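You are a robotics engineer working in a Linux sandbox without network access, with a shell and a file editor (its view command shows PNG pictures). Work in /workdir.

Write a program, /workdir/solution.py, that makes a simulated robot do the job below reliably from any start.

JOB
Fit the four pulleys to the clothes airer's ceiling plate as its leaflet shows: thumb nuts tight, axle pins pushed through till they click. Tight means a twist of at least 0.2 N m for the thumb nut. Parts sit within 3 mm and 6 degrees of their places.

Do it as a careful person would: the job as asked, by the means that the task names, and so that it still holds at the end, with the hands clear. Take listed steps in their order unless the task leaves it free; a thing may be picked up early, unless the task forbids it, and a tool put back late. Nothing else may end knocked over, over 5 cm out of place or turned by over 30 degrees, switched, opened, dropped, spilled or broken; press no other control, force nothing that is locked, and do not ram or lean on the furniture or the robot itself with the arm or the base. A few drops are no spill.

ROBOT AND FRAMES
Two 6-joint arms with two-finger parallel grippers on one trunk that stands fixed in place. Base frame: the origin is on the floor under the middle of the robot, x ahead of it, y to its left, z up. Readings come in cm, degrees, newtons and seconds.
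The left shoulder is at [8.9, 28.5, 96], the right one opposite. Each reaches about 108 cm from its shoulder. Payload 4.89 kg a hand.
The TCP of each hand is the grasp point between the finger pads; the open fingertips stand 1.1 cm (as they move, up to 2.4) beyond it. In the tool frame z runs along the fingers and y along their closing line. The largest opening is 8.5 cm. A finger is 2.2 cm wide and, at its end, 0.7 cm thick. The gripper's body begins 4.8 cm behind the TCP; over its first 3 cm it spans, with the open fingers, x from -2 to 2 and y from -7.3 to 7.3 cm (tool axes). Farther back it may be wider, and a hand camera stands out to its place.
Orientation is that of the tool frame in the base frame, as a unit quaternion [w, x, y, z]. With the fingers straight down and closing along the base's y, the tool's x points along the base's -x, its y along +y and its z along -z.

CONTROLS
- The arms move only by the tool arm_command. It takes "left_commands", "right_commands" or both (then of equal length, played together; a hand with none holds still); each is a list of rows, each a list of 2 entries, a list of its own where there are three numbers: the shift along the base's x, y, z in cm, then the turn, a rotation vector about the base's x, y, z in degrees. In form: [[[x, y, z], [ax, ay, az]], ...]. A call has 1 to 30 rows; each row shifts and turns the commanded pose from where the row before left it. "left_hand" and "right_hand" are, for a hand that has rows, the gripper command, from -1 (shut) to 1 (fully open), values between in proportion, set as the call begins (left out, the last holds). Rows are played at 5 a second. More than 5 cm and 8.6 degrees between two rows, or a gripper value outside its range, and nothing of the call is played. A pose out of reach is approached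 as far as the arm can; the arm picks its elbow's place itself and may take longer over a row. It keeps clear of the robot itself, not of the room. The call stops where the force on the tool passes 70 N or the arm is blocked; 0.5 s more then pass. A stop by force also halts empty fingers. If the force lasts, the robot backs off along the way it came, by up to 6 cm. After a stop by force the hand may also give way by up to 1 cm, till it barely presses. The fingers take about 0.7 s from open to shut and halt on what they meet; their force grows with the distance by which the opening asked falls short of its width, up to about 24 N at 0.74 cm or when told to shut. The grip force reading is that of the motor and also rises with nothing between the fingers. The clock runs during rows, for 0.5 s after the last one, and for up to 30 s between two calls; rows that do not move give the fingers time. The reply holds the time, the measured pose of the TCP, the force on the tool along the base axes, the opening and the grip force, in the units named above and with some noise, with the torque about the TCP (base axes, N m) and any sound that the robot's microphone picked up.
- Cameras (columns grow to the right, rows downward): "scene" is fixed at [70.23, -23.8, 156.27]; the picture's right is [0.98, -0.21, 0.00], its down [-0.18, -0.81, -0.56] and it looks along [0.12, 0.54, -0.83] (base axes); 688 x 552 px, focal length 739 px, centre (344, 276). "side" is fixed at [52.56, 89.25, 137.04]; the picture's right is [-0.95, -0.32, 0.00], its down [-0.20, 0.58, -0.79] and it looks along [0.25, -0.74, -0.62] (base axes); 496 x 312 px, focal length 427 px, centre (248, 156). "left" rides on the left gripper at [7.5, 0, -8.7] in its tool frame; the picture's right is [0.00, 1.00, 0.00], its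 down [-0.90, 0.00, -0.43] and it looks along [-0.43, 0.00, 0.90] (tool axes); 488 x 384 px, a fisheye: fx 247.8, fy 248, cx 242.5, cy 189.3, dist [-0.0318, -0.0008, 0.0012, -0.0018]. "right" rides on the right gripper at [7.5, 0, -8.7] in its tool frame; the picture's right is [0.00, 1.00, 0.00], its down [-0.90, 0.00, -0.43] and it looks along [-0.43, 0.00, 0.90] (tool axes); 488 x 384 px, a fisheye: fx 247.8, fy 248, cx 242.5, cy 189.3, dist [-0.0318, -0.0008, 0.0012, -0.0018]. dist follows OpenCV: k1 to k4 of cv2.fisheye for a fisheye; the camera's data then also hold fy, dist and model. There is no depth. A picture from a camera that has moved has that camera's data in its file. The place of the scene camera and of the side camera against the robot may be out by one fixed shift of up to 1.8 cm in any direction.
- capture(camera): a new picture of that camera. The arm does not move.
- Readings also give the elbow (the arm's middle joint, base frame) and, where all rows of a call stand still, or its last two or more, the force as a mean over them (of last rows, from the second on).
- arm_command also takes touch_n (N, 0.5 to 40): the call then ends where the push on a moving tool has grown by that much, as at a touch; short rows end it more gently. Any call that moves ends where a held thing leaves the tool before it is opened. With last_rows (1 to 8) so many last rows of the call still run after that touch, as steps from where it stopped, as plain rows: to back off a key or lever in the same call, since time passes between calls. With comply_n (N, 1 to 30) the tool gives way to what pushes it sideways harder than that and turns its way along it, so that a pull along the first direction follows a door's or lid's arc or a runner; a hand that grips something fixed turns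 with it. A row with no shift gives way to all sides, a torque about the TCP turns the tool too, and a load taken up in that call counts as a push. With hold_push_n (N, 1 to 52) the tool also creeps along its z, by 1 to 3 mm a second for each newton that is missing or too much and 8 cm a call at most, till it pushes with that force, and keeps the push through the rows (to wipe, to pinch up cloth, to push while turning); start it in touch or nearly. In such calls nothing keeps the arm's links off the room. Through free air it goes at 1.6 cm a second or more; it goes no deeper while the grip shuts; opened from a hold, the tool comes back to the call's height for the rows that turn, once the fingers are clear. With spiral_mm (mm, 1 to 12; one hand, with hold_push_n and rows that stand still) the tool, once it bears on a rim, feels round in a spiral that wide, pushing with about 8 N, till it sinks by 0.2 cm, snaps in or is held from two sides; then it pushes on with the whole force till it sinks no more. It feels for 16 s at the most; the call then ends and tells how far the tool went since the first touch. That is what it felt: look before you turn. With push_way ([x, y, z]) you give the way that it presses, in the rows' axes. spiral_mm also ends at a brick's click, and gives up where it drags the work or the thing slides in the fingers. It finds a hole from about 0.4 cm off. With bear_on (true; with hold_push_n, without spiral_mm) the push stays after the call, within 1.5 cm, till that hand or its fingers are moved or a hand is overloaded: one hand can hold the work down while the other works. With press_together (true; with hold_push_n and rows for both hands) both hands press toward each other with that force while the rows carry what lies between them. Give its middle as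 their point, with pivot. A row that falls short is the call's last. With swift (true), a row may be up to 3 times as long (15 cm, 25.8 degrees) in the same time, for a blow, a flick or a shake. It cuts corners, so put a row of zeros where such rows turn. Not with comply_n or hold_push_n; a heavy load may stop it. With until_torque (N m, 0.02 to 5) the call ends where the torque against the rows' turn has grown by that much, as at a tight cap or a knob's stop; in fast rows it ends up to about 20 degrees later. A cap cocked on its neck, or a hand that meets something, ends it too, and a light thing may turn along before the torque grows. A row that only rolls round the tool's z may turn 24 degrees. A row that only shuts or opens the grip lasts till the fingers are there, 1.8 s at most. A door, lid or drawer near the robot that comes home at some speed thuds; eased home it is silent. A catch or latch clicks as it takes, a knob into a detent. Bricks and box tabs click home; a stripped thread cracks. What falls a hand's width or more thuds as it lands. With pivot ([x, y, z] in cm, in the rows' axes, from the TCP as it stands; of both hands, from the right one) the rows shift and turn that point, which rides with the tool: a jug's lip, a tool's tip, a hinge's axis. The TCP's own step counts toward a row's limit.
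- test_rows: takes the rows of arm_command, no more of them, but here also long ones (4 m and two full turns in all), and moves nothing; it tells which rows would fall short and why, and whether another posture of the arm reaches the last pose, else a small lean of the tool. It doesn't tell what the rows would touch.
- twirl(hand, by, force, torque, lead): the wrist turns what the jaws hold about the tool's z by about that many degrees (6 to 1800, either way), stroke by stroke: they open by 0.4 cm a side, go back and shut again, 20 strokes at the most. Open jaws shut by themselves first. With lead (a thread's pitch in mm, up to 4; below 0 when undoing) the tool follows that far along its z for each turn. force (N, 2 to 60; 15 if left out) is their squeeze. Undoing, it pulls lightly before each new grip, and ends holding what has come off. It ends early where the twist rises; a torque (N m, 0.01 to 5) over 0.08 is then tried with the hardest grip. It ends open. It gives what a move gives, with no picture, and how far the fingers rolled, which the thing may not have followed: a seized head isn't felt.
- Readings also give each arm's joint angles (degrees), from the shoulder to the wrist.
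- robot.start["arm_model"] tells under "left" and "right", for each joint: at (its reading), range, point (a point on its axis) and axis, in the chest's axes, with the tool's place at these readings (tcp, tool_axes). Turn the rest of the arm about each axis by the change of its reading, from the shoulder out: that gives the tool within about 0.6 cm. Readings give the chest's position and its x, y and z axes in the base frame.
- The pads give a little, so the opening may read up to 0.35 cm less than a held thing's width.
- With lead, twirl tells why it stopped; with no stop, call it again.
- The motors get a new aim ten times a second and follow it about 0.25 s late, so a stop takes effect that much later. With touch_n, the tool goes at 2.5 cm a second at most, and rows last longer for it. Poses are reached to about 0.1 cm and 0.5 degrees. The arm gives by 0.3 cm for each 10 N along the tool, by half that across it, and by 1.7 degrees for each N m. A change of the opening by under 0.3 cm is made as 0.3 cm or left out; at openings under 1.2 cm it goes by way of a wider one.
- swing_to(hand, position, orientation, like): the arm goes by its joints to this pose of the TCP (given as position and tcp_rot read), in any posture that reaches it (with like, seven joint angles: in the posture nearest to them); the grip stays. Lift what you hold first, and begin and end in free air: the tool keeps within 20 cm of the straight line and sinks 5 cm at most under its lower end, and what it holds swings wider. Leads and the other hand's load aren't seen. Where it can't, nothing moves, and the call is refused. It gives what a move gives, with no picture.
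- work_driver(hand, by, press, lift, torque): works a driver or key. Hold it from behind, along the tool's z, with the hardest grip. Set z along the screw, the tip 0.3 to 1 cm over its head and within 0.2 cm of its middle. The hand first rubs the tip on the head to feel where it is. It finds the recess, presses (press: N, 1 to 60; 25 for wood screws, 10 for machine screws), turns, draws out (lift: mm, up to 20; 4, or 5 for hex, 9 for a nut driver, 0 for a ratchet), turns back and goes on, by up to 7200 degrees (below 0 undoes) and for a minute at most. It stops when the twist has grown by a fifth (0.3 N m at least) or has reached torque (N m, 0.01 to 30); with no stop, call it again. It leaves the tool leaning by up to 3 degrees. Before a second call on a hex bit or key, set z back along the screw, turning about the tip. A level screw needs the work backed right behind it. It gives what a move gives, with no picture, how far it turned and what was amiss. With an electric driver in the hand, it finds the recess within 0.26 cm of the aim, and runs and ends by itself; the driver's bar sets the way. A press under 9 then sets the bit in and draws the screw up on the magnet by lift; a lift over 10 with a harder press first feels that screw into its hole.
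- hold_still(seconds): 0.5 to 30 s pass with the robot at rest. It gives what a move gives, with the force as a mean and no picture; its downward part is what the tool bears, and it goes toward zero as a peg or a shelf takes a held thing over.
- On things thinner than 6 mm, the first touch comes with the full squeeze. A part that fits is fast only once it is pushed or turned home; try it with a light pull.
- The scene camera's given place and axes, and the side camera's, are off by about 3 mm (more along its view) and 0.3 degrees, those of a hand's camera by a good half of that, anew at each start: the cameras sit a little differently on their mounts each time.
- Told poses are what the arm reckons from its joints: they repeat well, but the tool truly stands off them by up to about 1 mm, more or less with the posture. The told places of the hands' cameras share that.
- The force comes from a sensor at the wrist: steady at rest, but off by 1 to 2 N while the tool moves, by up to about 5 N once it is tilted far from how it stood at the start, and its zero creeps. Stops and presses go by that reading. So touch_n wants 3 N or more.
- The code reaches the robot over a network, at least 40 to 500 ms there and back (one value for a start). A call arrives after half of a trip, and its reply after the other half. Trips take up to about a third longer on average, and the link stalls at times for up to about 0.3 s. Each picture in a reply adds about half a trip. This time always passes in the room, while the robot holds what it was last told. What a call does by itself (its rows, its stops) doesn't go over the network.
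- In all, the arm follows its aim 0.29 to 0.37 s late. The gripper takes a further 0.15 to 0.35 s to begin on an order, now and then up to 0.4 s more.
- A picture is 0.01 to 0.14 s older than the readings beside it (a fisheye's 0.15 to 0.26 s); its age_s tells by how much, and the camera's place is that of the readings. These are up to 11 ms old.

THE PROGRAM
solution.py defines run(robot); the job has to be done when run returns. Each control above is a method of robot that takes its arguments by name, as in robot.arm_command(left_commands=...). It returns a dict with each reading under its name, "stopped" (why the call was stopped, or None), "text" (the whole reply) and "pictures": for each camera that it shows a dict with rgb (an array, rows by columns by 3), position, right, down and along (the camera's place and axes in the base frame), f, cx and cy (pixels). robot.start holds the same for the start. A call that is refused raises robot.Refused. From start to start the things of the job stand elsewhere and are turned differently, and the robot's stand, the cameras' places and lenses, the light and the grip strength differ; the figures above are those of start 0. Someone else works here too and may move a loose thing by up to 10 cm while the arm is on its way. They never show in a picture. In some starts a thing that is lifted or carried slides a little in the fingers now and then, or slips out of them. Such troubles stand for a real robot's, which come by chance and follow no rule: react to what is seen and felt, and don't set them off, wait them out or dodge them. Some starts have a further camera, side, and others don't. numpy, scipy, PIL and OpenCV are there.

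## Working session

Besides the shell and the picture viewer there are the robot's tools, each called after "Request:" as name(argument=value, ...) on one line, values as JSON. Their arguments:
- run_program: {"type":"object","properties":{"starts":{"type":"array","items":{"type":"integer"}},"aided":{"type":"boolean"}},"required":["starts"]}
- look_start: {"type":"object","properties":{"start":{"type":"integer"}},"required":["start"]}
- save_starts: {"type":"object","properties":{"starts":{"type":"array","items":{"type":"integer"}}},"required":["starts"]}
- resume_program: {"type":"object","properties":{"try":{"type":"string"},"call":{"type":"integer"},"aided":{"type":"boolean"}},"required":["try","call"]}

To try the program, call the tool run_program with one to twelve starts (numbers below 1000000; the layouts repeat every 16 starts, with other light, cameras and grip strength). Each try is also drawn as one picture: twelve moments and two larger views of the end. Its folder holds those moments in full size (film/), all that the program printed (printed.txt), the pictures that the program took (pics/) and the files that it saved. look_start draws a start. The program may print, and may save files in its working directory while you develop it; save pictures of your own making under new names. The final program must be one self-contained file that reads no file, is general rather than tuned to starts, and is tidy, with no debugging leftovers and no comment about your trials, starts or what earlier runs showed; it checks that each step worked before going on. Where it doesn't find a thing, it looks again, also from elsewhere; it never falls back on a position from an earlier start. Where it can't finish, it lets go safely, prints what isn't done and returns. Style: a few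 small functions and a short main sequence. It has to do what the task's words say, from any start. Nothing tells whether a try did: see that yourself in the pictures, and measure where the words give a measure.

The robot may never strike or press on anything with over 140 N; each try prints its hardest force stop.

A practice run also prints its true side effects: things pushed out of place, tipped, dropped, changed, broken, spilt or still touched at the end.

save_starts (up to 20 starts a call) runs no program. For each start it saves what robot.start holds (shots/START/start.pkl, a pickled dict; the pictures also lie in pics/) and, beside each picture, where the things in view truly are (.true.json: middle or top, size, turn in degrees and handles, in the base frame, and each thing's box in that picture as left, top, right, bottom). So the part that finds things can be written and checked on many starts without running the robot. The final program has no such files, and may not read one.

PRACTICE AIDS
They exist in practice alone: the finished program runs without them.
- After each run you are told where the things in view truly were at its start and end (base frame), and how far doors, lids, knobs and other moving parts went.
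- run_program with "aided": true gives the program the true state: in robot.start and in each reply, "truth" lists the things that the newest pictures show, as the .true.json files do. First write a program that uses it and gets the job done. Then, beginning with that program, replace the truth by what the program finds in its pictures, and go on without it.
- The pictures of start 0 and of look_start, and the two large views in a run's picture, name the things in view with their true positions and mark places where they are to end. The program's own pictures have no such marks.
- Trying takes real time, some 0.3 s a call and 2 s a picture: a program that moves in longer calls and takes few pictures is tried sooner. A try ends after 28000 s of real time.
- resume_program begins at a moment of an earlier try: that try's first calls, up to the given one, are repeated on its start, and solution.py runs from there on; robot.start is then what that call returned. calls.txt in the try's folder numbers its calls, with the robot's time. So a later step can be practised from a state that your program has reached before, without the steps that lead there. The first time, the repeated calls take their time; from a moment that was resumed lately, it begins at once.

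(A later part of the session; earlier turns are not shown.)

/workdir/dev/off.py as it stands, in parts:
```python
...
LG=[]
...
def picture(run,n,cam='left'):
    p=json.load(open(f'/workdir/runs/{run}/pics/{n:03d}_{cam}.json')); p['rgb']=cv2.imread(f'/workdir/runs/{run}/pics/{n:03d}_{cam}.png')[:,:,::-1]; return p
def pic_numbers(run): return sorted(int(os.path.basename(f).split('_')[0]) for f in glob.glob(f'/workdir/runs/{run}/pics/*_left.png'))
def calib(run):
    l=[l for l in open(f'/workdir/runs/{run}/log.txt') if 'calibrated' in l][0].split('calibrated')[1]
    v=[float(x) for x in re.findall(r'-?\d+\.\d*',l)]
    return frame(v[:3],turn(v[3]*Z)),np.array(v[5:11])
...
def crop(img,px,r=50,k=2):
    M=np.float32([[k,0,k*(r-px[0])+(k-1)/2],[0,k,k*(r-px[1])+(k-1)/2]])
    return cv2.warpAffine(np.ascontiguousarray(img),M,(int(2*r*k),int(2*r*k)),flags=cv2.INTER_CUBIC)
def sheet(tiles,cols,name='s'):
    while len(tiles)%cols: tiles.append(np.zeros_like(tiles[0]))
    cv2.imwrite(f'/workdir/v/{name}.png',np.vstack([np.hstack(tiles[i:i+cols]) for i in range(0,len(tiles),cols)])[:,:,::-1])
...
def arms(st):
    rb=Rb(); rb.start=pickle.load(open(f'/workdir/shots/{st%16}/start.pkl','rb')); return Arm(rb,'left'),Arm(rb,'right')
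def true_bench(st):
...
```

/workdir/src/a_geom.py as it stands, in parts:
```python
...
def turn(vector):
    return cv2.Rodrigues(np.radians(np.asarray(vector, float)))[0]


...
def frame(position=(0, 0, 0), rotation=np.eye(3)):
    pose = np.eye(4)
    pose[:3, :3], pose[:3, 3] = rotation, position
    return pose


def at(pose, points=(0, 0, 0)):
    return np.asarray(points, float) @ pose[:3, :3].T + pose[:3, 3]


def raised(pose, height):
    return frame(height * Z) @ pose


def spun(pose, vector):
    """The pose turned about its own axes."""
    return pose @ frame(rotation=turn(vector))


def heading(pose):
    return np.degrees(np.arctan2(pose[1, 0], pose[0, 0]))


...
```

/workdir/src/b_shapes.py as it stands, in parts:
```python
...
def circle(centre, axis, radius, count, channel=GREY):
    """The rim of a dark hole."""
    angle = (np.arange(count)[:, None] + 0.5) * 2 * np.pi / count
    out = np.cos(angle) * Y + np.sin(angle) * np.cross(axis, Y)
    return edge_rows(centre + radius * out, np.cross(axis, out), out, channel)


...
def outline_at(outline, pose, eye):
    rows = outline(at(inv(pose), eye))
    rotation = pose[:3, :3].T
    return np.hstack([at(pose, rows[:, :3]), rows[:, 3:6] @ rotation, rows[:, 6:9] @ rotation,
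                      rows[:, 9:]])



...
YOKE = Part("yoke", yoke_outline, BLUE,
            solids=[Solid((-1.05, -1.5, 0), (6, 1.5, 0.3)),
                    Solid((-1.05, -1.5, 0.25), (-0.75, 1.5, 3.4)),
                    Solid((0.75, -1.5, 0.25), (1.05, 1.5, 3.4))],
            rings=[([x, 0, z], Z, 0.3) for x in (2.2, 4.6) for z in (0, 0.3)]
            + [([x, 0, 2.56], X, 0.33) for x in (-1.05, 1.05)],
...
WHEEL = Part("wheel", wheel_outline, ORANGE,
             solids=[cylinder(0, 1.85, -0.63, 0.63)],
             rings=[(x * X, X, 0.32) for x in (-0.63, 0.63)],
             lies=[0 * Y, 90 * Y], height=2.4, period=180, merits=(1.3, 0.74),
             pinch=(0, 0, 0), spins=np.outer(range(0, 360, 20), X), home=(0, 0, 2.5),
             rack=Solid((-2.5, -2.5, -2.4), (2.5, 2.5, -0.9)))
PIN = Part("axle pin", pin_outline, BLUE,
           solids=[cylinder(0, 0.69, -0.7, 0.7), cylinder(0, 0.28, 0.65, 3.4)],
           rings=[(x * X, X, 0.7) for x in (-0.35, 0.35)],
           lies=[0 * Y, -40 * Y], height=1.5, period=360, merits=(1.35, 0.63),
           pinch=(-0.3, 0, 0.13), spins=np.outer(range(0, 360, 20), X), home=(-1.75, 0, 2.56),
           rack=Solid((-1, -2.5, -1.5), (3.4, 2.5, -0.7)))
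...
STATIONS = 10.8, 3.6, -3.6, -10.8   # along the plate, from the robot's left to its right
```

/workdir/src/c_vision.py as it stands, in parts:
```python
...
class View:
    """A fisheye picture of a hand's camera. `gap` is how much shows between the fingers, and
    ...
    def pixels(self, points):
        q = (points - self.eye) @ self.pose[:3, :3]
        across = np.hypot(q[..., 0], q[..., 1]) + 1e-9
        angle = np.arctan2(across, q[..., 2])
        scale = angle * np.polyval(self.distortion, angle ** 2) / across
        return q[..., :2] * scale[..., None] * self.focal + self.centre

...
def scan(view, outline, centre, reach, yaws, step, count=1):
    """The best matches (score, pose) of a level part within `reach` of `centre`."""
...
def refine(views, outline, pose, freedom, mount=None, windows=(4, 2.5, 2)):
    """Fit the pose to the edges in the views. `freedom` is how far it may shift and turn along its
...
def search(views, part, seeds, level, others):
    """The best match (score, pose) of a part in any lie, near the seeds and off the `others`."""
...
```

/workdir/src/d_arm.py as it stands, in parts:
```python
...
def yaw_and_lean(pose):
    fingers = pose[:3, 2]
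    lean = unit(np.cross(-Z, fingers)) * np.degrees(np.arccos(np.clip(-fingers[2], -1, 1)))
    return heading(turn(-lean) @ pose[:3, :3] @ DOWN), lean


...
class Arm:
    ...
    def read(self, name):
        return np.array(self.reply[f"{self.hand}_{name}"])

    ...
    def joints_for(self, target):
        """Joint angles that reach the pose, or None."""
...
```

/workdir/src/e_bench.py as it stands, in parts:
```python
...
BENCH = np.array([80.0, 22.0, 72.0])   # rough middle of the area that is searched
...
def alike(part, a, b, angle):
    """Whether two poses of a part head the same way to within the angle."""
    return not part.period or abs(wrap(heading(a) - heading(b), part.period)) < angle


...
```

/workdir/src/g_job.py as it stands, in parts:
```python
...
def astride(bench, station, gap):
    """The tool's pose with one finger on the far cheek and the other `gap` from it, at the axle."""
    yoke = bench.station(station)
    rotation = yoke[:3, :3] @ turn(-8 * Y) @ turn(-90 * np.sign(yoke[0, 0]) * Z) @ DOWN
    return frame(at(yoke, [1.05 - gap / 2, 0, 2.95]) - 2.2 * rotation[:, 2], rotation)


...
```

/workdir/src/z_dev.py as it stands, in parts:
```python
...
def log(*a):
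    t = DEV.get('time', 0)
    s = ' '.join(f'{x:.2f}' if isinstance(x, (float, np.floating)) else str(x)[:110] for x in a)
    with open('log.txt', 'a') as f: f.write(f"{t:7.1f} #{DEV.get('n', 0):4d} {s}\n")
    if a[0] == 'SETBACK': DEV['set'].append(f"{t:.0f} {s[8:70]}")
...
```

View /workdir/runs/023_start405/film.png

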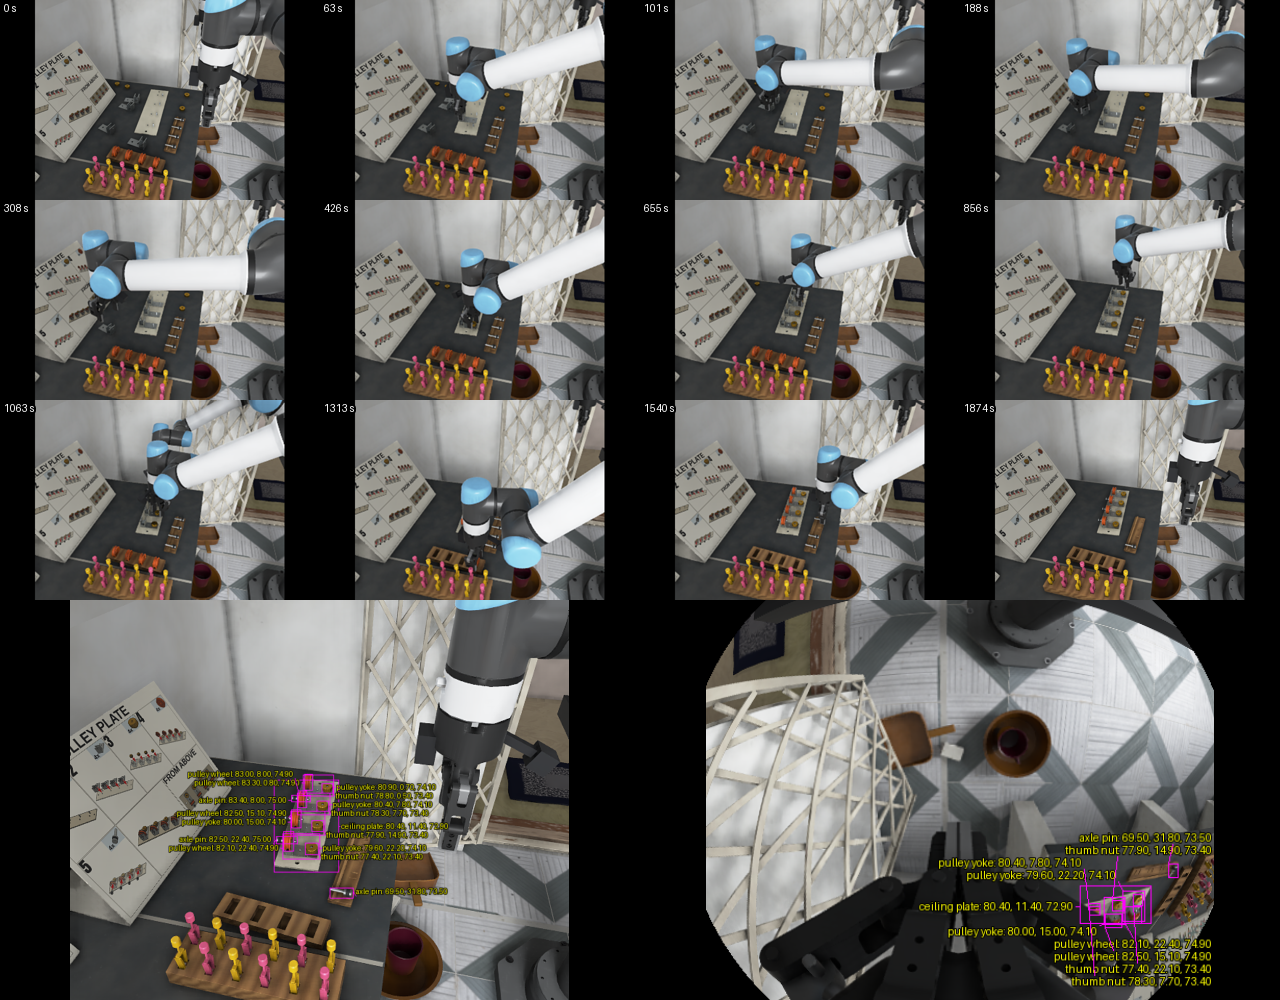

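```bash
cd /workdir; sed -n 320,366p runs/023_start405/log.txt | grep -v "  pin " | cut -c1-200; cd dev; cat > u6.py <<'EOF'
from off import *
L,R=arms(405); b=true_bench(5)
print(L.ranges, L.rest)
for pl in (b.plate, frame((80.27,11.37,72.31),turn(-176.48*Z))):
  b.plate=pl
  print(at(pl),heading(pl))
  for s in STATIONS:
    o=[]
    for t in (astride(b,s,4.8),raised(astride(b,s,4.8),5), astride(b,s,3.6)):
        a=L.joints_for(t); o.append(None if a is None else a.round())
    print(s,at(astride(b,s,4.8)),yaw_and_lean(astride(b,s,4.8)),o)
EOF
python u6.py
```

```text
 1340.2 # 535 STEP fit axle pin 1
 1343.0 # 537 plate [80.5  11.29 72.31] -177.43 0.89
 1350.6 # 540 hold [-0.   -0.02  0.05] [1.3 0.2 1.2]
 1356.5 # 544   hold [-0.02 -0.04  0.02] [-0.4 -0.2 37.4]
 1360.4 # 546 plate [80.59 11.34 72.31] -177.22 0.97
 1370.7 # 550 SETBACK fit axle pin 1 the axle pin is gone
 1370.7 # 550 STEP fit axle pin 1
 1396.5 # 561 search axle pin [69.33 31.89 73.41] 8 3 0.78 [69.32 31.79 73.48] [-0.06 -0.26  0.96]
 1413.4 # 567 search axle pin [69.32 31.79 73.48] 2.50 3 0.77 [69.29 31.8  73.49] [-0.06 -0.28  0.96]
 1421.3 # 569   spot axle pin [67.43 21.93 73.41] -3.01 1.83
 1421.3 # 569 move left [67.43 21.93 73.41] [0. 0. 1.] to [75.41 29.97 72.6 ] [0. 0. 1.] 92.78 [ 0. -0.  0.]
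 1426.5 # 571 take axle pin [67.13 21.94 75.24] -3.01 [ 0. -0.  0.] [-0.05  0.01  0.01] [-1.5 -0.5  0.4]
 1428.2 # 572   width 1.36 1.37
 1429.8 # 573 carry 0 0 0 0 0 1 1 1 1 1 0 0 0
 1444.6 # 580 plate [80.51 11.36 72.31] -177.37 0.96
 1452.3 # 583 hold [ 0.04 -0.02  0.08] [-0.2  0.5  1.2]
 1458.1 # 587   hold [ 0.   -0.03  0.06] [-1.8 -0.1 37.3]
 1462.0 # 589 plate [80.57 11.38 72.31] -177.28 0.98
 1465.3 # 592   spot axle pin [75.46 29.94 72.6 ] 91.19 1.69
 1469.7 # 594 take axle pin [75.47 29.64 74.43] -88.81 [ 0. -0.  0.] [ 0.01 -0.   -0.01] [-1.5 -0.8 -0.5]
 1471.4 # 595   width 1.36 1.37
 1473.0 # 596 carry 0 0 0 0 0 0 2 2 2 2 2 2 2 2 2
 1477.4 # 598 held axle pin [0.06 0.07 0.  ] 0.73
 1503.6 # 616 plate [80.55 11.35 72.31] -177.27 0.92
 1510.9 # 620   squeeze 4.6 1.1 [ 1.4 -0.3  0. ]
 1512.5 # 621   squeeze 4.16 4.4 [ 9.3 -0.2  0.6]
 1518.9 # 622    HEARD : snap
 1518.9 # 622   squeeze 3.15 27.3 [-0.5  0.   7.7]
 1520.5 # 623   squeeze 3.15 28.0 [-0.8  0.4  7.3]
 1524.4 # 625 STEP fit axle pin 2
 1535.2 # 629   spot axle pin [67.16 16.88 73.41] -2.36 1.89
 1535.2 # 629 move left [67.16 16.88 73.41] [0. 0. 1.] to [69.11 11.06 72.6 ] [0. 0. 1.] -177.27 [ 0. -0.  0.]
 1540.4 # 631 take axle pin [66.86 16.9  75.24] -2.36 [ 0. -0.  0.] [-0.02 -0.01 -0.02] [-1.  -0.6 -0.2]
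 1542.3 # 632   width 1.36 1.37
[[-170.  170.]
 [ -95.  112.]
 [   2.  164.]
 [ -66.  273.]
 [-170.  170.]
 [-175.  175.]] [-14.59   9.67  93.88 103.55  89.94 -14.58]
[81.1 11.6 72.4] -178.00000000000003
10.8 [84.63 22.53 77.53] (np.float64(-88.00000000000001), array([-0.28,  8.  ,  0.  ])) [array([  4.,  60.,  52., 104.,  89., -84.]), array([  4.,  57.,  50.,  99.,  89., -84.]), array([  4.,  59.,  53., 105.,  89., -84.])]
3.6 [84.88 15.33 77.53] (np.float64(-88.00000000000001), array([-0.28,  8.  ,  0.  ])) [array([  9.,  64.,  44., 100.,  88., -79.]), array([  9.,  61.,  42.,  95.,  88., -79.]), array([  9.,  63.,  46., 101.,  88., -79.])]
-3.6 [85.13  8.14 77.53] (np.float64(-88.00000000000001), array([-0.28,  8.  ,  0.  ])) [array([ 14.,  70.,  32.,  94.,  88., -75.]), array([ 14.,  67.,  29.,  89.,  88., -75.]), array([ 14.,  68.,  35.,  95.,  88., -74.])]
-10.8 [85.38  0.94 77.53] (np.float64(-88.00000000000001), array([-0.28,  8.  ,  0.  ])) [array([ 18.,  84.,   3.,  79.,  87., -70.]), None, array([ 18.,  79.,  13.,  85.,  87., -70.])]
[80.27 11.37 72.31] -176.48
10.8 [83.51 22.39 77.44] (np.float64(-86.47999999999999), array([-0.49,  7.98,  0.  ])) [array([  4.,  58.,  55., 105.,  89., -82.]), array([  4.,  55.,  53., 100.,  89., -82.]), array([  4.,  57.,  57., 106.,  89., -82.])]
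3.6 [83.95 15.2  77.44] (np.float64(-86.47999999999999), array([-0.49,  7.98,  0.  ])) [array([  9.,  62.,  47., 102.,  88., -78.]), array([  9.,  59.,  45.,  97.,  88., -78.]), array([  9.,  61.,  49., 103.,  88., -77.])]
-3.6 [84.39  8.02 77.44] (np.float64(-86.47999999999999), array([-0.49,  7.98,  0.  ])) [array([ 14.,  68.,  36.,  96.,  88., -73.]), array([ 14.,  66.,  33.,  91.,  88., -73.]), array([ 14.,  67.,  38.,  97.,  88., -73.])]
-10.8 [84.83  0.83 77.44] (np.float64(-86.47999999999999), array([-0.49,  7.98,  0.  ])) [array([ 18.,  79.,  13.,  85.,  87., -69.]), None, array([ 18.,  76.,  18.,  87.,  87., -68.])]
```

```bash
cd /workdir; cat > dev/sum.py <<'EOF'
import sys,glob,re,numpy as np
np.set_printoptions(suppress=True,linewidth=220,precision=2)
for d in sorted(glob.glob(f'/workdir/runs/{sys.argv[1]}_*')):
    L=open(d+'/log.txt').read().split('\n')
    def last(tag): return np.array([float(l.split()[-1]) for l in L if tag in l])
    plate=np.array([float(l.split()[-1]) for l in L if re.search(r'\d plate \[',l)])
    placed={k:last('placed '+k) for k in ('yoke','thumb','wheel')}
    held={k:last('held '+k) for k in ('yoke','thumb','wheel','axle')}
    tw=[(l.split('twist')[1].split()[0][1:],l.split('twist')[1].split()[1][0],round(float(l.split('twist')[1].split()[2]))) for l in L if '  twist ' in l]
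    sq=[l for l in L if 'squeeze' in l]; widths=[float(l.split('squeeze')[1].split()[0]) for l in sq[3::4]]
    gf=sq[3].split('squeeze')[1].split()[1] if sq else ''
    snaps=sum('snap' in l for l in L); heard=[l.split('HEARD')[1].strip() for l in L if 'HEARD' in l and 'snap' not in l]
    npin=[];
    for l in L:
        if 'held axle' in l: npin.append(0)
        if '  pin ' in l: npin[-1]+=1
    nl=[]
    for l in L:
        if re.search(r'held (yoke|thumb|wheel)',l): nl.append(0)
        if '  lower ' in l and nl: nl[-1]+=1
    print(d[-3:],'plate min %.2f'%plate.min(),'placed',[round(v.min(),2) for v in placed.values() if len(v)],'held',[round(v.min(),2) for v in held.values() if len(v)],'grip',gf,'w',widths,'snaps',snaps,heard,'pin',npin,'lower',nl)
    print('    ',' '.join('%s%s%d'%t for t in tw))
EOF
python dev/sum.py 023
```

```text
400 plate min 0.74 placed [np.float64(0.79), np.float64(0.79), np.float64(0.86)] held [np.float64(0.91), np.float64(0.62), np.float64(0.64), np.float64(0.5)] grip 37.4 w [3.16, 3.16, 3.16, 3.16] snaps 4 [] pin [14, 14, 16, 14] lower [1, 3, 1, 1, 3, 7, 1, 1, 6, 1, 2, 12]
     .30T-13 .30F-30 .28T-5 .30T-17 .30F-30 .28T-1
401 plate min 0.77 placed [np.float64(0.72), np.float64(0.93), np.float64(0.95)] held [np.float64(0.33), np.float64(0.74), np.float64(0.7), np.float64(0.53)] grip 26.6 w [3.17, 3.17, 3.17, 3.17] snaps 4 [] pin [13, 13, 14, 13] lower [1, 3, 7, 5, 1, 4, 3, 4, 1, 1, 1, 1]
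     .30T-7 .30T-25 .30T-18 .30T-18
402 plate min 0.76 placed [np.float64(0.75), np.float64(0.87), np.float64(0.91)] held [np.float64(0.93), np.float64(0.62), np.float64(0.73), np.float64(0.53)] grip 34.9 w [3.17, 3.17, 3.17, 3.17] snaps 4 [] pin [14, 13, 14, 13] lower [7, 1, 1, 1, 3, 3, 1, 1, 1, 1, 1, 1]
     .30F-37 .28T-10 .30T-30 .30T-18 .30T-29
403 plate min 0.75 placed [np.float64(0.61), np.float64(0.9), np.float64(0.91)] held [np.float64(0.9), np.float64(0.74), np.float64(0.81), np.float64(0.59)] grip 41.1 w [3.16, 3.16, 3.16, 3.16] snaps 4 [] pin [14, 12, 14, 13] lower [1, 1, 8, 1, 1, 1, 4, 1, 1, 3, 1, 1]
     .30T-9 .30T-14 .30T-23 .30T-18
404 plate min 0.72 placed [np.float64(0.57), np.float64(0.87), np.float64(0.86)] held [np.float64(0.89), np.float64(0.59), np.float64(0.69), np.float64(0.5)] grip 21.4 w [3.17, 3.17, 3.17, 3.17] snaps 4 [] pin [14, 14, 13, 14] lower [8, 1, 1, 1, 4, 1, 1, 5, 1, 3, 1, 1]
     .30F-49 .28F-30 .25F-31 .23T-2 .30F-30 .28F-30 .25T-4 .30F-30 .28F-30 .25T-4 .30T-10
405 plate min 0.76 placed [np.float64(0.53), np.float64(0.93), np.float64(0.91)] held [np.float64(0.42), np.float64(0.55), np.float64(0.69), np.float64(0.57)] grip 28.0 w [3.15, 3.15, 3.15] snaps 3 [] pin [13, 14, 14] lower [11, 1, 1, 1, 1, 1, 1, 1, 3, 1, 1, 9]
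     .30F-37 .28T-15 .30F-50 .28F-30 .25F-32 .23T-2 .30F-30 .28T-11 .30T-22
406 plate min 0.72 placed [np.float64(0.68), np.float64(0.9), np.float64(0.86)] held [np.float64(0.91), np.float64(0.62), np.float64(0.63), np.float64(0.62)] grip 22.4 w [3.16, 3.16, 3.16, 3.16] snaps 4 [] pin [13, 14, 16, 14] lower [8, 1, 1, 1, 3, 1, 1, 3, 1, 1, 1, 1]
     .30F-30 .28F-30 .25T-27 .30T-46 .30F-30 .28F-30 .25F-32 .23T-2 .30F-30 .28F-36 .25T-7
407 plate min 0.74 placed [np.float64(0.72), np.float64(0.87), np.float64(0.77)] held [np.float64(0.93), np.float64(0.83), np.float64(0.69), np.float64(0.44)] grip 25.5 w [3.15, 3.15, 3.15, 3.15] snaps 4 [] pin [13, 13, 14, 13] lower [1, 7, 7, 8, 1, 1, 4, 1, 1, 13, 1, 6]
     .30T-11 .30F-30 .28T-7 .30F-30 .28T-6 .30F-30 .28T-5
408 plate min 0.74 placed [np.float64(0.77), np.float64(0.93), np.float64(0.86)] held [np.float64(0.91), np.float64(0.67), np.float64(0.73), np.float64(0.5)] grip 41.6 w [3.16, 3.13, 3.16, 3.13] snaps 4 [] pin [21, 14, 17, 15] lower [1, 1, 1, 1, 1, 1, 1, 1, 2, 1, 6, 1]
     .30T-26 .30T-24 .30T-19 .30T-34
409 plate min 0.72 placed [np.float64(0.68), np.float64(0.87), np.float64(0.82)] held [np.float64(0.89), np.float64(0.62), np.float64(0.66), np.float64(0.73)] grip 38.0 w [3.15, 3.15, 3.15, 3.15] snaps 4 [] pin [13, 14, 13, 14] lower [1, 7, 9, 1, 3, 1, 4, 3, 1, 1, 1, 1]
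     .30F-30 .28T-5 .30T-29 .30T-20 .30T-29
410 plate min 0.80 placed [np.float64(0.79), np.float64(0.93), np.float64(0.82)] held [np.float64(0.91), np.float64(0.71), np.float64(0.79), np.float64(0.55)] grip 43.4 w [3.11, 3.11, 3.16, 3.11] snaps 4 [] pin [14, 13, 14, 14] lower [1, 1, 1, 1, 3, 1, 3, 3, 1, 1, 3, 1]
     .30T-14 .30T-14 .30T-24 .30T-15
411 plate min 0.75 placed [np.float64(0.79), np.float64(0.87), np.float64(0.86)] held [np.float64(0.8), np.float64(0.62), np.float64(0.71), np.float64(0.5)] grip 35.2 w [3.15, 3.15, 3.15, 3.15] snaps 4 [] pin [14, 16, 13, 13] lower [1, 1, 1, 1, 1, 1, 1, 1, 1, 5, 4, 1]
     .30T-9 .30F-36 .28T-8 .30T-22 .30T-14
```

```bash
cd /workdir; for s in 400 401 403 406 408 411; do echo == $s; grep -n -B4 -A9 SETBACK runs/023_start$s/log.txt | cut -c1-170; done
```

```text
== 400
142-  460.6 # 202 take thumb nut [69.74  5.94 74.73] -29.98 [ 0. -0.  0.] [-0.03 -0.02  0.06] [-0.9 -0.4  0.4]
143-  462.5 # 203   width 2.56 2.52
144-  464.1 # 204 carry 0 0 0 1 2 2 2 2 2 2 2 0
145-  466.4 # 205    STOPPED stopped in row 7 (left hand): the held thing left the tool; the commanded pose is now the measured one 
146:  466.4 # 205 SETBACK screw thumb nut 3 on the part slipped out of the fingers
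147-  466.4 # 205 STEP screw thumb nut 3 on
148-  481.3 # 213 search thumb nut [76.41 15.84 77.83] 8 3 1.23 [68.   16.5  72.75] [ 0.03  0.02 -1.  ]
149-  500.7 # 219 search thumb nut [68.   16.5  72.75] 2.50 3 1.21 [67.99 16.47 72.75] [-0.1  -0.02 -0.99]
150-  500.7 # 219 move left [67.99 16.47 72.75] [-0.1  -0.02 -0.99] to [71.99 12.47 73.86] [-1.  0.  0.] 94.35 [-58.9   -4.48   0.  ]
151-  539.3 # 223 take thumb nut [68.13 16.28 74.79] 126.15 [20.25 14.66 -0.  ] [0.08 0.03 0.07] [ 0.1  0.2 -0.9]
152-  541.4 # 224   width 2.60 2.52
153-  543.0 # 225 carry 0 0 0 0 0 0 0 0 0 0 0 0 0 0 0
154-  569.5 # 236 search thumb nut [71.99 12.47 73.86] 8 3 1.38 [71.75 14.15 72.71] [ 0.06 -0.06  1.  ]
155-  587.3 # 242 search thumb nut [71.75 14.15 72.71] 2.50 3 1.37 [71.77 14.13 72.72] [-0.01 -0.13  0.99]
== 401
110-  309.9 # 144 take thumb nut [92.95  4.29 74.61] -26.32 [-4.43 -8.96  0.  ] [0.06 0.01 0.  ] [ 0.6  0.4 -0.8]
111-  311.7 # 145   width 2.59 2.52
112-  313.4 # 146 carry 0 0 0 0 0 0 0 0 0 0 0
113-  315.9 # 147    STOPPED stopped in row 8 (left hand): the held thing left the tool; the commanded pose is now the measured one 
114:  315.9 # 147 SETBACK screw thumb nut 2 on the part slipped out of the fingers
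115-  315.9 # 147 STEP screw thumb nut 2 on
116-  329.8 # 155 search thumb nut [86.55 17.07 75.88] 8 3 1.21 [88.16  8.88 72.71] [-0.03  0.04 -1.  ]
117-  348.4 # 161 search thumb nut [88.16  8.88 72.71] 2.50 3 1.22 [88.24  8.86 72.65] [ 0.    0.07 -1.  ]
118-  348.4 # 161 move left [88.24  8.86 72.65] [ 0.    0.07 -1.  ] to [72.24  8.86 72.63] [-0.  0. -1.] -5.23 [ 0.35  3.78 -0.  ]
119-  389.5 # 166 take thumb nut [88.25  8.85 74.55] -23.47 [ 0.21 -0.09  0.  ] [-0.07  0.02  0.05] [ 0.6  0.6 -0.1]
120-  391.2 # 167   width 2.56 2.52
121-  392.9 # 168 carry 0 2 2 4 4 4 4 4 2
122-  414.1 # 179 search thumb nut [72.24  8.86 72.63] 8 3 1.21 [72.25  8.95 72.69] [-0.03  0.07 -1.  ]
123-  430.8 # 185 search thumb nut [72.25  8.95 72.69] 2.50 3 1.21 [72.27  8.92 72.66] [-0.11  0.01 -0.99]
== 403
54-  104.4 #  54 take yoke [96.18 15.47 75.69] 1.20 [  0.21 -10.     0.  ] [-0.   -0.07 -0.01] [ 0.  -0.3  0.2]
55-  106.4 #  55   width 3.00 3.00
56-  107.9 #  56 carry 0 0 0 0 0 0 0 0
57-  110.2 #  57    STOPPED stopped in row 8 (left hand): the held thing left the tool; the commanded pose is now the measured one 
58:  110.2 #  57 SETBACK set yoke 3 the part slipped out of the fingers
59-  110.2 #  57 STEP set yoke 3
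60-  124.0 #  65 search yoke [86.65 13.82 77.33] 8 3 1.06 [87.76 16.31 74.67] [ 0.01 -0.77  0.64]
61-  144.8 #  71 search yoke [87.76 16.31 74.67] 2.50 3 1.08 [87.73 16.31 74.69] [-0.01 -0.78  0.63]
62-  144.8 #  71 move left [88.07 13.51 73.64] [-0.01 -0.78  0.63] to [94.07 13.51 72.02] [0. 0. 1.] -179.97 [  0.02 -35.83   0.  ]
63-  168.2 #  76 take yoke [86.22 14.25 76.55] -20.82 [ -5.81 -13.84   0.  ] [-0.05  0.01 -0.03] [-0.4  0.  -0.1]
64-  169.9 #  77   width 2.12 2.10
65-  171.4 #  78 carry 0 1 1 1 1 1 2 2 2 2 2 2 1 0 0 0 0 0 0 0 0 0 0
66-  195.7 #  89 search yoke [94.07 11.04 73.72] 8 3 0.97 [94.4  11.1  73.68] [-0.    0.01  1.  ]
67-  211.7 #  95 search yoke [94.4  11.1  73.68] 2.50 3 0.97 [94.4  11.08 73.7 ] [-0. -0.  1.]
== 406
53-   92.4 #  56   spot yoke [90.47 23.79 71.91] -0.31 1.81
54-   92.4 #  56   spot yoke [89.62 15.04 71.91] -6.42 1.55
55-   99.9 #  60 take yoke [90.47 23.79 75.61] -0.31 [ 0. -0.  0.] [-0.01  0.06 -0.03] [ 0.5 -0.9  0.4]
56-  101.7 #  61   width 0.00 3.00
57:  101.7 #  61 SETBACK set yoke 3 the fingers missed the yoke
58-  101.7 #  61 STEP set yoke 3
59-  113.9 #  69 search yoke [92.95 23.77 73.61] 8 3 1.04 [90.88 29.81 73.63] [ 0.   -0.01  1.  ]
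60-  133.0 #  75 search yoke [90.88 29.81 73.63] 2.50 3 0.88 [90.89 29.83 73.59] [-0.   -0.04  1.  ]
61-  141.7 #  77   spot yoke [89.03 31.53 71.91] -43.58 1.79
62-  148.0 #  80 take yoke [89.03 31.53 75.61] -43.58 [ 0. -0.  0.] [-0.   -0.05  0.  ] [ 0.2 -1.   1.2]
63-  149.5 #  81   width 3.00 3.00
64-  150.9 #  82 carry 0 0 0 0 0 0 0 0
65-  153.4 #  84 plate [81.26 28.31 72.31] -4.25 0.85
66-  153.4 #  84 held yoke [ 0.01 -0.04  0.  ] 0.91
== 408
73-  125.7 #  84   spot thumb nut [56.71 23.8  72.77] -0.00 1.87
74-  125.7 #  84   spot thumb nut [63.82 23.87 72.77] 0.01 1.83
75-  129.6 #  86 take thumb nut [63.82 23.87 74.77] -19.99 [ 0. -0.  0.] [ 0.04 -0.02 -0.02] [ 0.1  0.5 -0.1]
76-  131.2 #  87   width 0.00 2.52
77:  131.2 #  87 SETBACK screw thumb nut 1 on the fingers missed the thumb nut
78-  131.2 #  87 STEP screw thumb nut 1 on
79-  142.4 #  95 search thumb nut [63.82 23.87 72.77] 8 3 1.06 [68.56 17.43 73.22] [-0.4  -0.34 -0.85]
80-  159.2 # 101 search thumb nut [68.56 17.43 73.22] 2.50 3 1.39 [68.65 17.32 72.73] [ 0.03 -0.08  1.  ]
81-  166.7 # 103   spot thumb nut [68.66 17.36 72.77] 0.00 1.87
82-  169.9 # 105 take thumb nut [68.66 17.36 74.77] -20.00 [ 0. -0.  0.] [-0.01  0.03  0.04] [0.  0.2 0.3]
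83-  171.6 # 106   width 2.57 2.52
84-  172.9 # 107 carry 0 2 2 2 2 2 2 2 2 0
85-  175.9 # 109 plate [76.49 19.2  72.47] 0.82 1.00
86-  175.9 # 109 held thumb nut [ 0.01 -0.06  0.  ] 0.67
== 411
68-  143.8 #  81   spot thumb nut [60.41  6.24 72.69] -0.15 1.74
69-  143.8 #  81   spot thumb nut [64.01 11.42 72.69] -0.00 1.58
70-  148.3 #  83 take thumb nut [64.01 11.42 74.69] -30.00 [ 0. -0.  0.] [ 0.05 -0.07 -0.08] [ 0.3 -0.4  0.8]
71-  150.2 #  84   width 0.00 2.52
72:  150.2 #  84 SETBACK screw thumb nut 1 on the fingers missed the thumb nut
73-  150.2 #  84 STEP screw thumb nut 1 on
74-  163.1 #  92 search thumb nut [64.01 11.42 72.69] 8 3 1.22 [63.93  3.69 72.69] [-0.    0.01  1.  ]
75-  181.5 #  98 search thumb nut [63.93  3.69 72.69] 2.50 3 1.27 [64.01  3.6  72.71] [ 0.01 -0.11  0.99]
76-  190.3 # 100   spot thumb nut [60.43  6.26 72.69] 0.00 1.77
77-  190.3 # 100   spot thumb nut [63.95  3.68 72.69] -0.01 1.77
78-  190.3 # 100   spot thumb nut [68.91  5.69 72.69] -0.07 1.67
79-  197.5 # 104 take thumb nut [68.91  5.69 74.69] -30.07 [ 0. -0.  0.] [ 0.12 -0.01 -0.07] [ 0.5 -0.4  0.4]
80-  199.3 # 105   width 2.55 2.52
81-  200.8 # 106 carry 0 0 0 0 2 2 2 2 2 2 2 2 2 2 2 2 0 0
```

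```bash
cd /workdir/dev; cat > u7.py <<'EOF'
from off import *
run='023_start405'
ns=[n for n in pic_numbers(run)]
plate,mount=calib(run)
b=true_bench(5); b.plate=frame((80.59,11.34,72.31),turn(-177.22*Z))
print(ns[-30:])
for n in ns:
    p=picture(run,n)
    if norm(np.array(p['position'])[:2]-[62,32])<16 and n>ns[-32] and p['position'][2]<93:
        v=View(p,7,mount); LG.clear()
        c=np.array([67.96,31.97,73.41])
        yaws=np.arange(-180,181,10)
        ms=scan(v,pin_outline,c,3,yaws,0.2,3)
        o=[]
        for s,pose in ms:
            s2,pose=scan(v,pin_outline,at(pose),1,yaws,0.2)[0]
            pose,q=refine([v],pin_outline,pose,[.5,.5,0,0,0,8],windows=(4,2.5,2)); o.append((round(float(s),2),round(float(s2),2),round(q,2),at(pose),round(heading(pose))))
        print(n,np.array(p['position']),o[:2])
EOF
python u7.py; ls /workdir/runs/023_start405/pics | tail -40 | grep png | tr '\n' ' '
```

```text
[594, 603, 607, 615, 617, 619, 621, 623, 625, 627, 638, 648, 651, 657, 675, 688, 700, 709, 712, 718, 740, 752, 761, 764, 772, 792, 808, 821, 836, 851]
594 [71.06 25.36 92.03] [(0.8, 0.8, np.float64(0.93), array([68.05, 31.84, 73.41]), -3), (0.68, 0.72, np.float64(0.62), array([70.42, 31.19, 73.41]), -94)]
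607 [75.16 31.51 90.86] [(0.88, 0.88, np.float64(0.46), array([67.97, 31.64, 73.41]), 7), (0.75, 0.76, np.float64(0.68), array([70.42, 31.36, 73.41]), -93)]
615 [64.22 41.91 88.85] [(0.88, 0.88, np.float64(0.95), array([68.03, 31.8 , 73.41]), -4), (0.76, 0.72, np.float64(0.57), array([70.22, 31.35, 73.41]), -93)]
617 [58.05 33.65 88.77] [(0.87, 0.87, np.float64(0.78), array([68.01, 31.83, 73.41]), -2), (0.72, 0.75, np.float64(0.47), array([70.18, 31.15, 73.41]), -96)]
619 [61.26 23.69 88.71] [(0.9, 0.9, np.float64(0.97), array([67.98, 31.86, 73.41]), -2), (0.68, 0.68, np.float64(0.54), array([70.11, 30.78, 73.41]), -94)]
621 [64.15 41.91 88.72] [(0.86, 0.86, np.float64(0.97), array([68.  , 31.83, 73.41]), -4), (0.75, 0.74, np.float64(0.68), array([70.14, 31.41, 73.41]), -92)]
623 [58.03 33.67 88.73] [(0.87, 0.87, np.float64(0.86), array([68.  , 31.82, 73.41]), -2), (0.73, 0.74, np.float64(0.56), array([69.98, 31.24, 73.41]), -91)]
625 [61.29 23.5  88.73] [(0.89, 0.89, np.float64(0.97), array([67.98, 31.9 , 73.41]), -2), (0.71, 0.72, np.float64(0.7), array([70.06, 30.83, 73.41]), -92)]
627 [59.61 22.39 91.02] [(0.63, 0.63, np.float64(0.93), array([68.01, 31.89, 73.41]), -1), (0.56, 0.56, np.float64(0.57), array([70.09, 30.98, 73.41]), -92)]
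638 [71.06 25.31 92.04] [(0.81, 0.81, np.float64(0.93), array([68.02, 31.91, 73.41]), -4), (0.7, 0.81, np.float64(0.53), array([71.66, 31.98, 73.41]), 175)]
651 [75.01 37.03 90.14] [(0.86, 0.86, np.float64(0.38), array([68.04, 31.65, 73.41]), 6), (0.77, 0.78, np.float64(0.59), array([70.52, 31.49, 73.41]), -95)]
688 [59.27 17.67 90.95] [(0.71, 0.74, np.float64(0.8), array([68.03, 31.93, 73.41]), -2), (0.52, 0.53, np.float64(0.59), array([70.13, 30.72, 73.41]), -93)]
700 [71.03 25.48 92.03] [(0.8, 0.8, np.float64(0.55), array([68.01, 31.56, 73.41]), 9), (0.67, 0.81, np.float64(0.62), array([71.68, 31.92, 73.41]), 176)]
752 [70.84 25.18 91.96] [(0.82, 0.82, np.float64(0.55), array([68.02, 31.55, 73.41]), 9), (0.65, 0.83, np.float64(0.56), array([71.67, 31.93, 73.41]), 175)]
764 [59.92 27.61 90.93] [(0.84, 0.84, np.float64(0.94), array([67.99, 31.82, 73.41]), -2), (0.69, 0.7, np.float64(0.65), array([70.08, 30.99, 73.41]), -93)]
808 [70.97 25.39 91.94] [(0.82, 0.82, np.float64(0.62), array([68.03, 31.65, 73.41]), 5), (0.61, 0.8, np.float64(0.5), array([71.52, 31.25, 73.41]), 160)]
821 [70.57 25.29 92.02] [(0.86, 0.86, np.float64(0.53), array([68.13, 32.53, 73.41]), -18), (0.63, 0.66, np.float64(0.65), array([70.36, 31.16, 73.41]), -93)]
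836 [70.65 25.29 92.04] [(0.87, 0.87, np.float64(0.65), array([68.03, 31.55, 73.41]), 9), (0.6, 0.75, np.float64(0.41), array([71.54, 31.23, 73.41]), 160)]
851 [70.57 25.27 92.06] [(0.86, 0.86, np.float64(0.91), array([68.05, 31.87, 73.41]), -4), (0.63, 0.65, np.float64(0.71), array([70.33, 30.82, 73.41]), -93)]
638_left.png 648_left.png 651_left.png 657_left.png 675_left.png 688_left.png 700_left.png 709_left.png 712_left.png 718_left.png 740_left.png 752_left.png 761_left.png 764_left.png 772_left.png 792_left.png 808_left.png 821_left.png 836_left.png 851_left.png 
```

```bash
cd /workdir/dev; cat > u8.py <<'EOF'
from off import *
run='023_start405'
plate,mount=calib(run); tiles=[]
for n in (607,651,700,821,764,851):
    p=picture(run,n); v=View(p,7,mount)
    true=frame((68.01,31.87,73.41),turn(-3*Z))
    px=v.pixels(at(true,[1.3,0,0])); k=5; r=40
    t=crop(p['rgb'],px,r,k)
    t2=t.copy()
    rows=outline_at(pin_outline,true,v.eye)
    for q in v.pixels(rows[:,:3]): cv2.circle(t2,tuple(int(x) for x in (q-px+r)*k+(k-1)/2),2,(255,0,0),-1)
    tiles+=[t2]
    o=[]
    for yaw in (-10,-5,0,5):
      for w in ((4,2.5,2),(2.5,2,2)):
        pose,q=refine([v],pin_outline,frame((68.0,31.8,73.41),turn(yaw*Z)),[.5,.5,0,0,0,8],windows=w); o.append((round(heading(pose)),round(float(q),2)))
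    print(n,o)
sheet(tiles,3)
EOF
python u8.py
```

```text
607 [(-2, 0.74), (-2, 0.76), (-2, 0.74), (-3, 0.65), (6, 0.46), (-2, 0.62), (6, 0.46), (-4, 0.41)]
651 [(3, 0.71), (0, 0.71), (0, 0.65), (3, 0.68), (6, 0.41), (7, 0.41), (6, 0.47), (1, 0.47)]
700 [(-4, 0.93), (-4, 0.97), (-4, 0.93), (-3, 0.97), (-17, 0.46), (-3, 0.97), (-3, 0.66), (-3, 0.66)]
821 [(-4, 0.82), (-4, 0.79), (-4, 0.76), (-4, 0.79), (6, 0.53), (-3, 0.79), (-3, 0.65), (-3, 0.65)]
764 [(-2, 0.94), (-2, 0.94), (-2, 0.94), (-2, 0.94), (-2, 0.94), (-2, 0.94), (-2, 0.94), (-2, 0.94)]
851 [(-4, 0.94), (-4, 0.94), (-4, 0.94), (-4, 0.94), (-4, 0.97), (-4, 0.94), (-3, 0.62), (-3, 0.62)]
```

View /workdir/v/s.png

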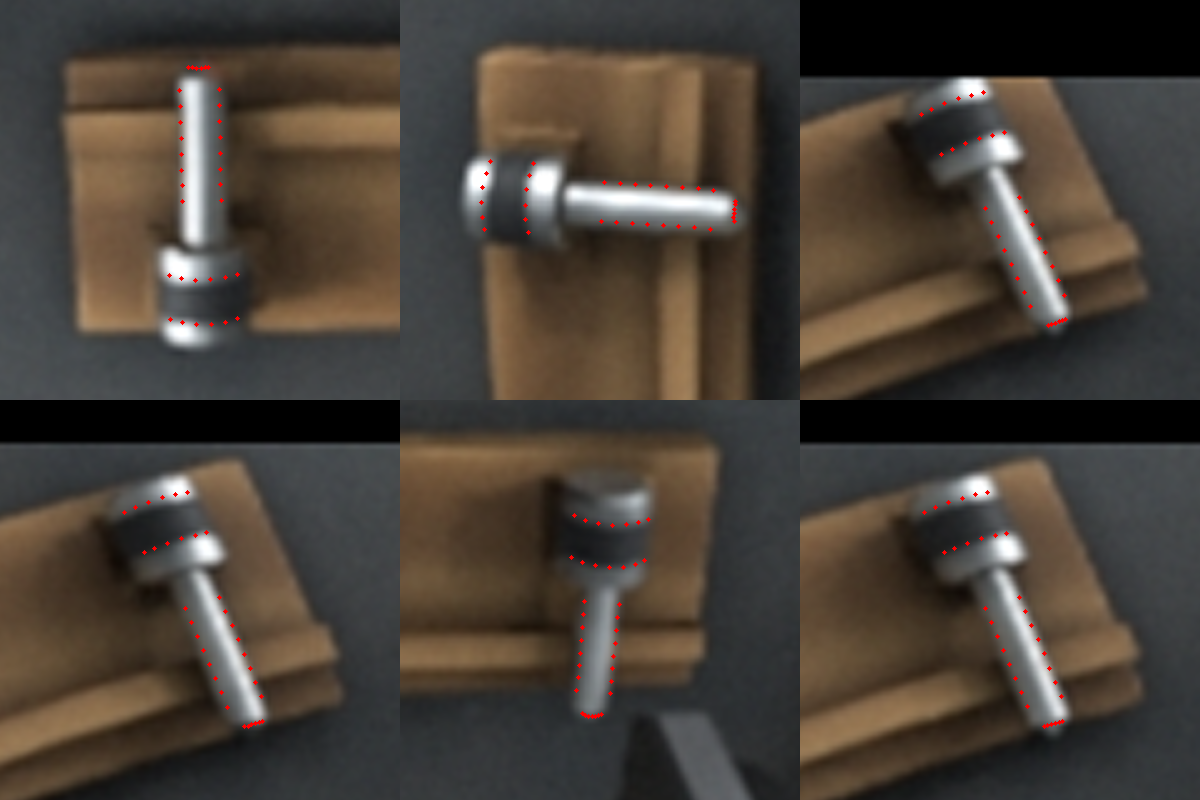

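```bash
cd /workdir/dev; cat > u9.py <<'EOF'
from off import *
# survey views: merits of true and false matches, with one or three starts
def spot2(views,part,centre,reach,turns):
    yaws=np.arange(-part.period/2,part.period/2+1,10); matches=[]
    for view in views:
        for score,pose in scan(view,part.outline,centre,reach,yaws,0.2,8):
            if score>0.35:
                score,pose=scan(view,part.outline,at(pose),1,yaws,0.2)[0]
                window=np.clip(80/norm(view.eye-at(pose)),2.5,5)
                fits=[refine([view],part.outline,spun(pose,t*Z),[.5,.5,0,0,0,8],windows=(window,2.5,2)) for t in turns]
                best=max(fits,key=lambda f:f[1])
                matches.append((score+fits[0][1],fits[0][0],score+best[1],best[0]))
    return matches
for st in range(400+int(sys.argv[1]),412,2):
    run=f'023_start{st}'; plate,mount=calib(run); b=true_bench(st)
    views=[View(picture(run,n),8.5,mount) for n in pic_numbers(run)[:5] if n>0][:4]
    out=[]
    for part in (YOKE,WHEEL,PIN):
        ms=spot2(views,part,np.r_[BENCH[:2],plate[2,3]-.4+part.height],36,(0,-5,5))
        for k in (0,2):
            taken=[];T=[];F=[]
            for m in sorted(ms,key=lambda m:-m[k]):
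                c=at(m[k+1],part.middle)
                if all(norm(c-t)>2.4 for t in taken):
                    taken.append(c)
                    ok=any(norm((at(m[k+1])-at(p))[:2])<0.8 and alike(part,p,m[k+1],15) for p in b.loose[part])
                    (T if ok else F).append(m[k])
            out.append('%s %d:%.2f/%.2f'%(part.name[:4],len(T),min(T),max(F+[0])))
    print(st,*out,sep=' | ',flush=True)
EOF
(python u9.py 0 > a0.txt & python u9.py 1 > a1.txt; wait); cat a0.txt a1.txt
```

```text
400 | yoke 4:1.81/1.25 | yoke 4:1.81/1.25 | whee 4:1.80/1.14 | whee 4:1.80/1.19 | axle 4:1.68/1.64 | axle 4:1.68/1.64
402 | yoke 4:1.85/1.13 | yoke 4:1.85/1.13 | whee 4:1.77/1.22 | whee 4:1.77/1.27 | axle 4:1.72/1.51 | axle 4:1.75/1.51
404 | yoke 4:1.80/0.99 | yoke 4:1.80/1.01 | whee 4:1.81/1.26 | whee 4:1.85/1.30 | axle 4:1.80/1.60 | axle 4:1.82/1.60
406 | yoke 4:1.78/1.26 | yoke 4:1.78/1.26 | whee 4:1.72/0.79 | whee 4:1.72/0.84 | axle 4:1.84/1.37 | axle 4:1.84/1.37
408 | yoke 4:1.80/0.90 | yoke 4:1.80/0.92 | whee 4:1.79/0.92 | whee 4:1.83/1.00 | axle 4:1.81/1.59 | axle 4:1.81/1.59
410 | yoke 4:1.72/1.03 | yoke 4:1.72/1.07 | whee 4:1.66/1.04 | whee 4:1.79/1.04 | axle 4:1.84/1.56 | axle 4:1.84/1.56
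401 | yoke 4:1.78/1.21 | yoke 4:1.78/1.21 | whee 4:1.83/0.89 | whee 4:1.83/0.95 | axle 4:1.84/1.67 | axle 4:1.84/1.67
403 | yoke 4:1.72/1.01 | yoke 4:1.72/1.03 | whee 4:1.71/1.42 | whee 4:1.71/1.42 | axle 4:1.81/1.56 | axle 4:1.81/1.56
405 | yoke 4:1.74/1.05 | yoke 4:1.74/1.05 | whee 4:1.80/1.30 | whee 4:1.80/1.30 | axle 4:1.80/1.49 | axle 4:1.82/1.52
407 | yoke 4:1.76/1.35 | yoke 4:1.76/1.35 | whee 4:1.69/0.96 | whee 4:1.71/0.96 | axle 4:1.82/1.80 | axle 4:1.82/1.80
409 | yoke 4:1.78/1.23 | yoke 4:1.78/1.23 | whee 3:1.88/1.78 | whee 3:1.88/1.78 | axle 4:1.51/1.48 | axle 4:1.54/1.54
411 | yoke 4:1.79/1.38 | yoke 4:1.79/1.38 | whee 4:1.38/0.00 | whee 4:1.43/0.00 | axle 4:1.79/1.46 | axle 4:1.79/1.46
```

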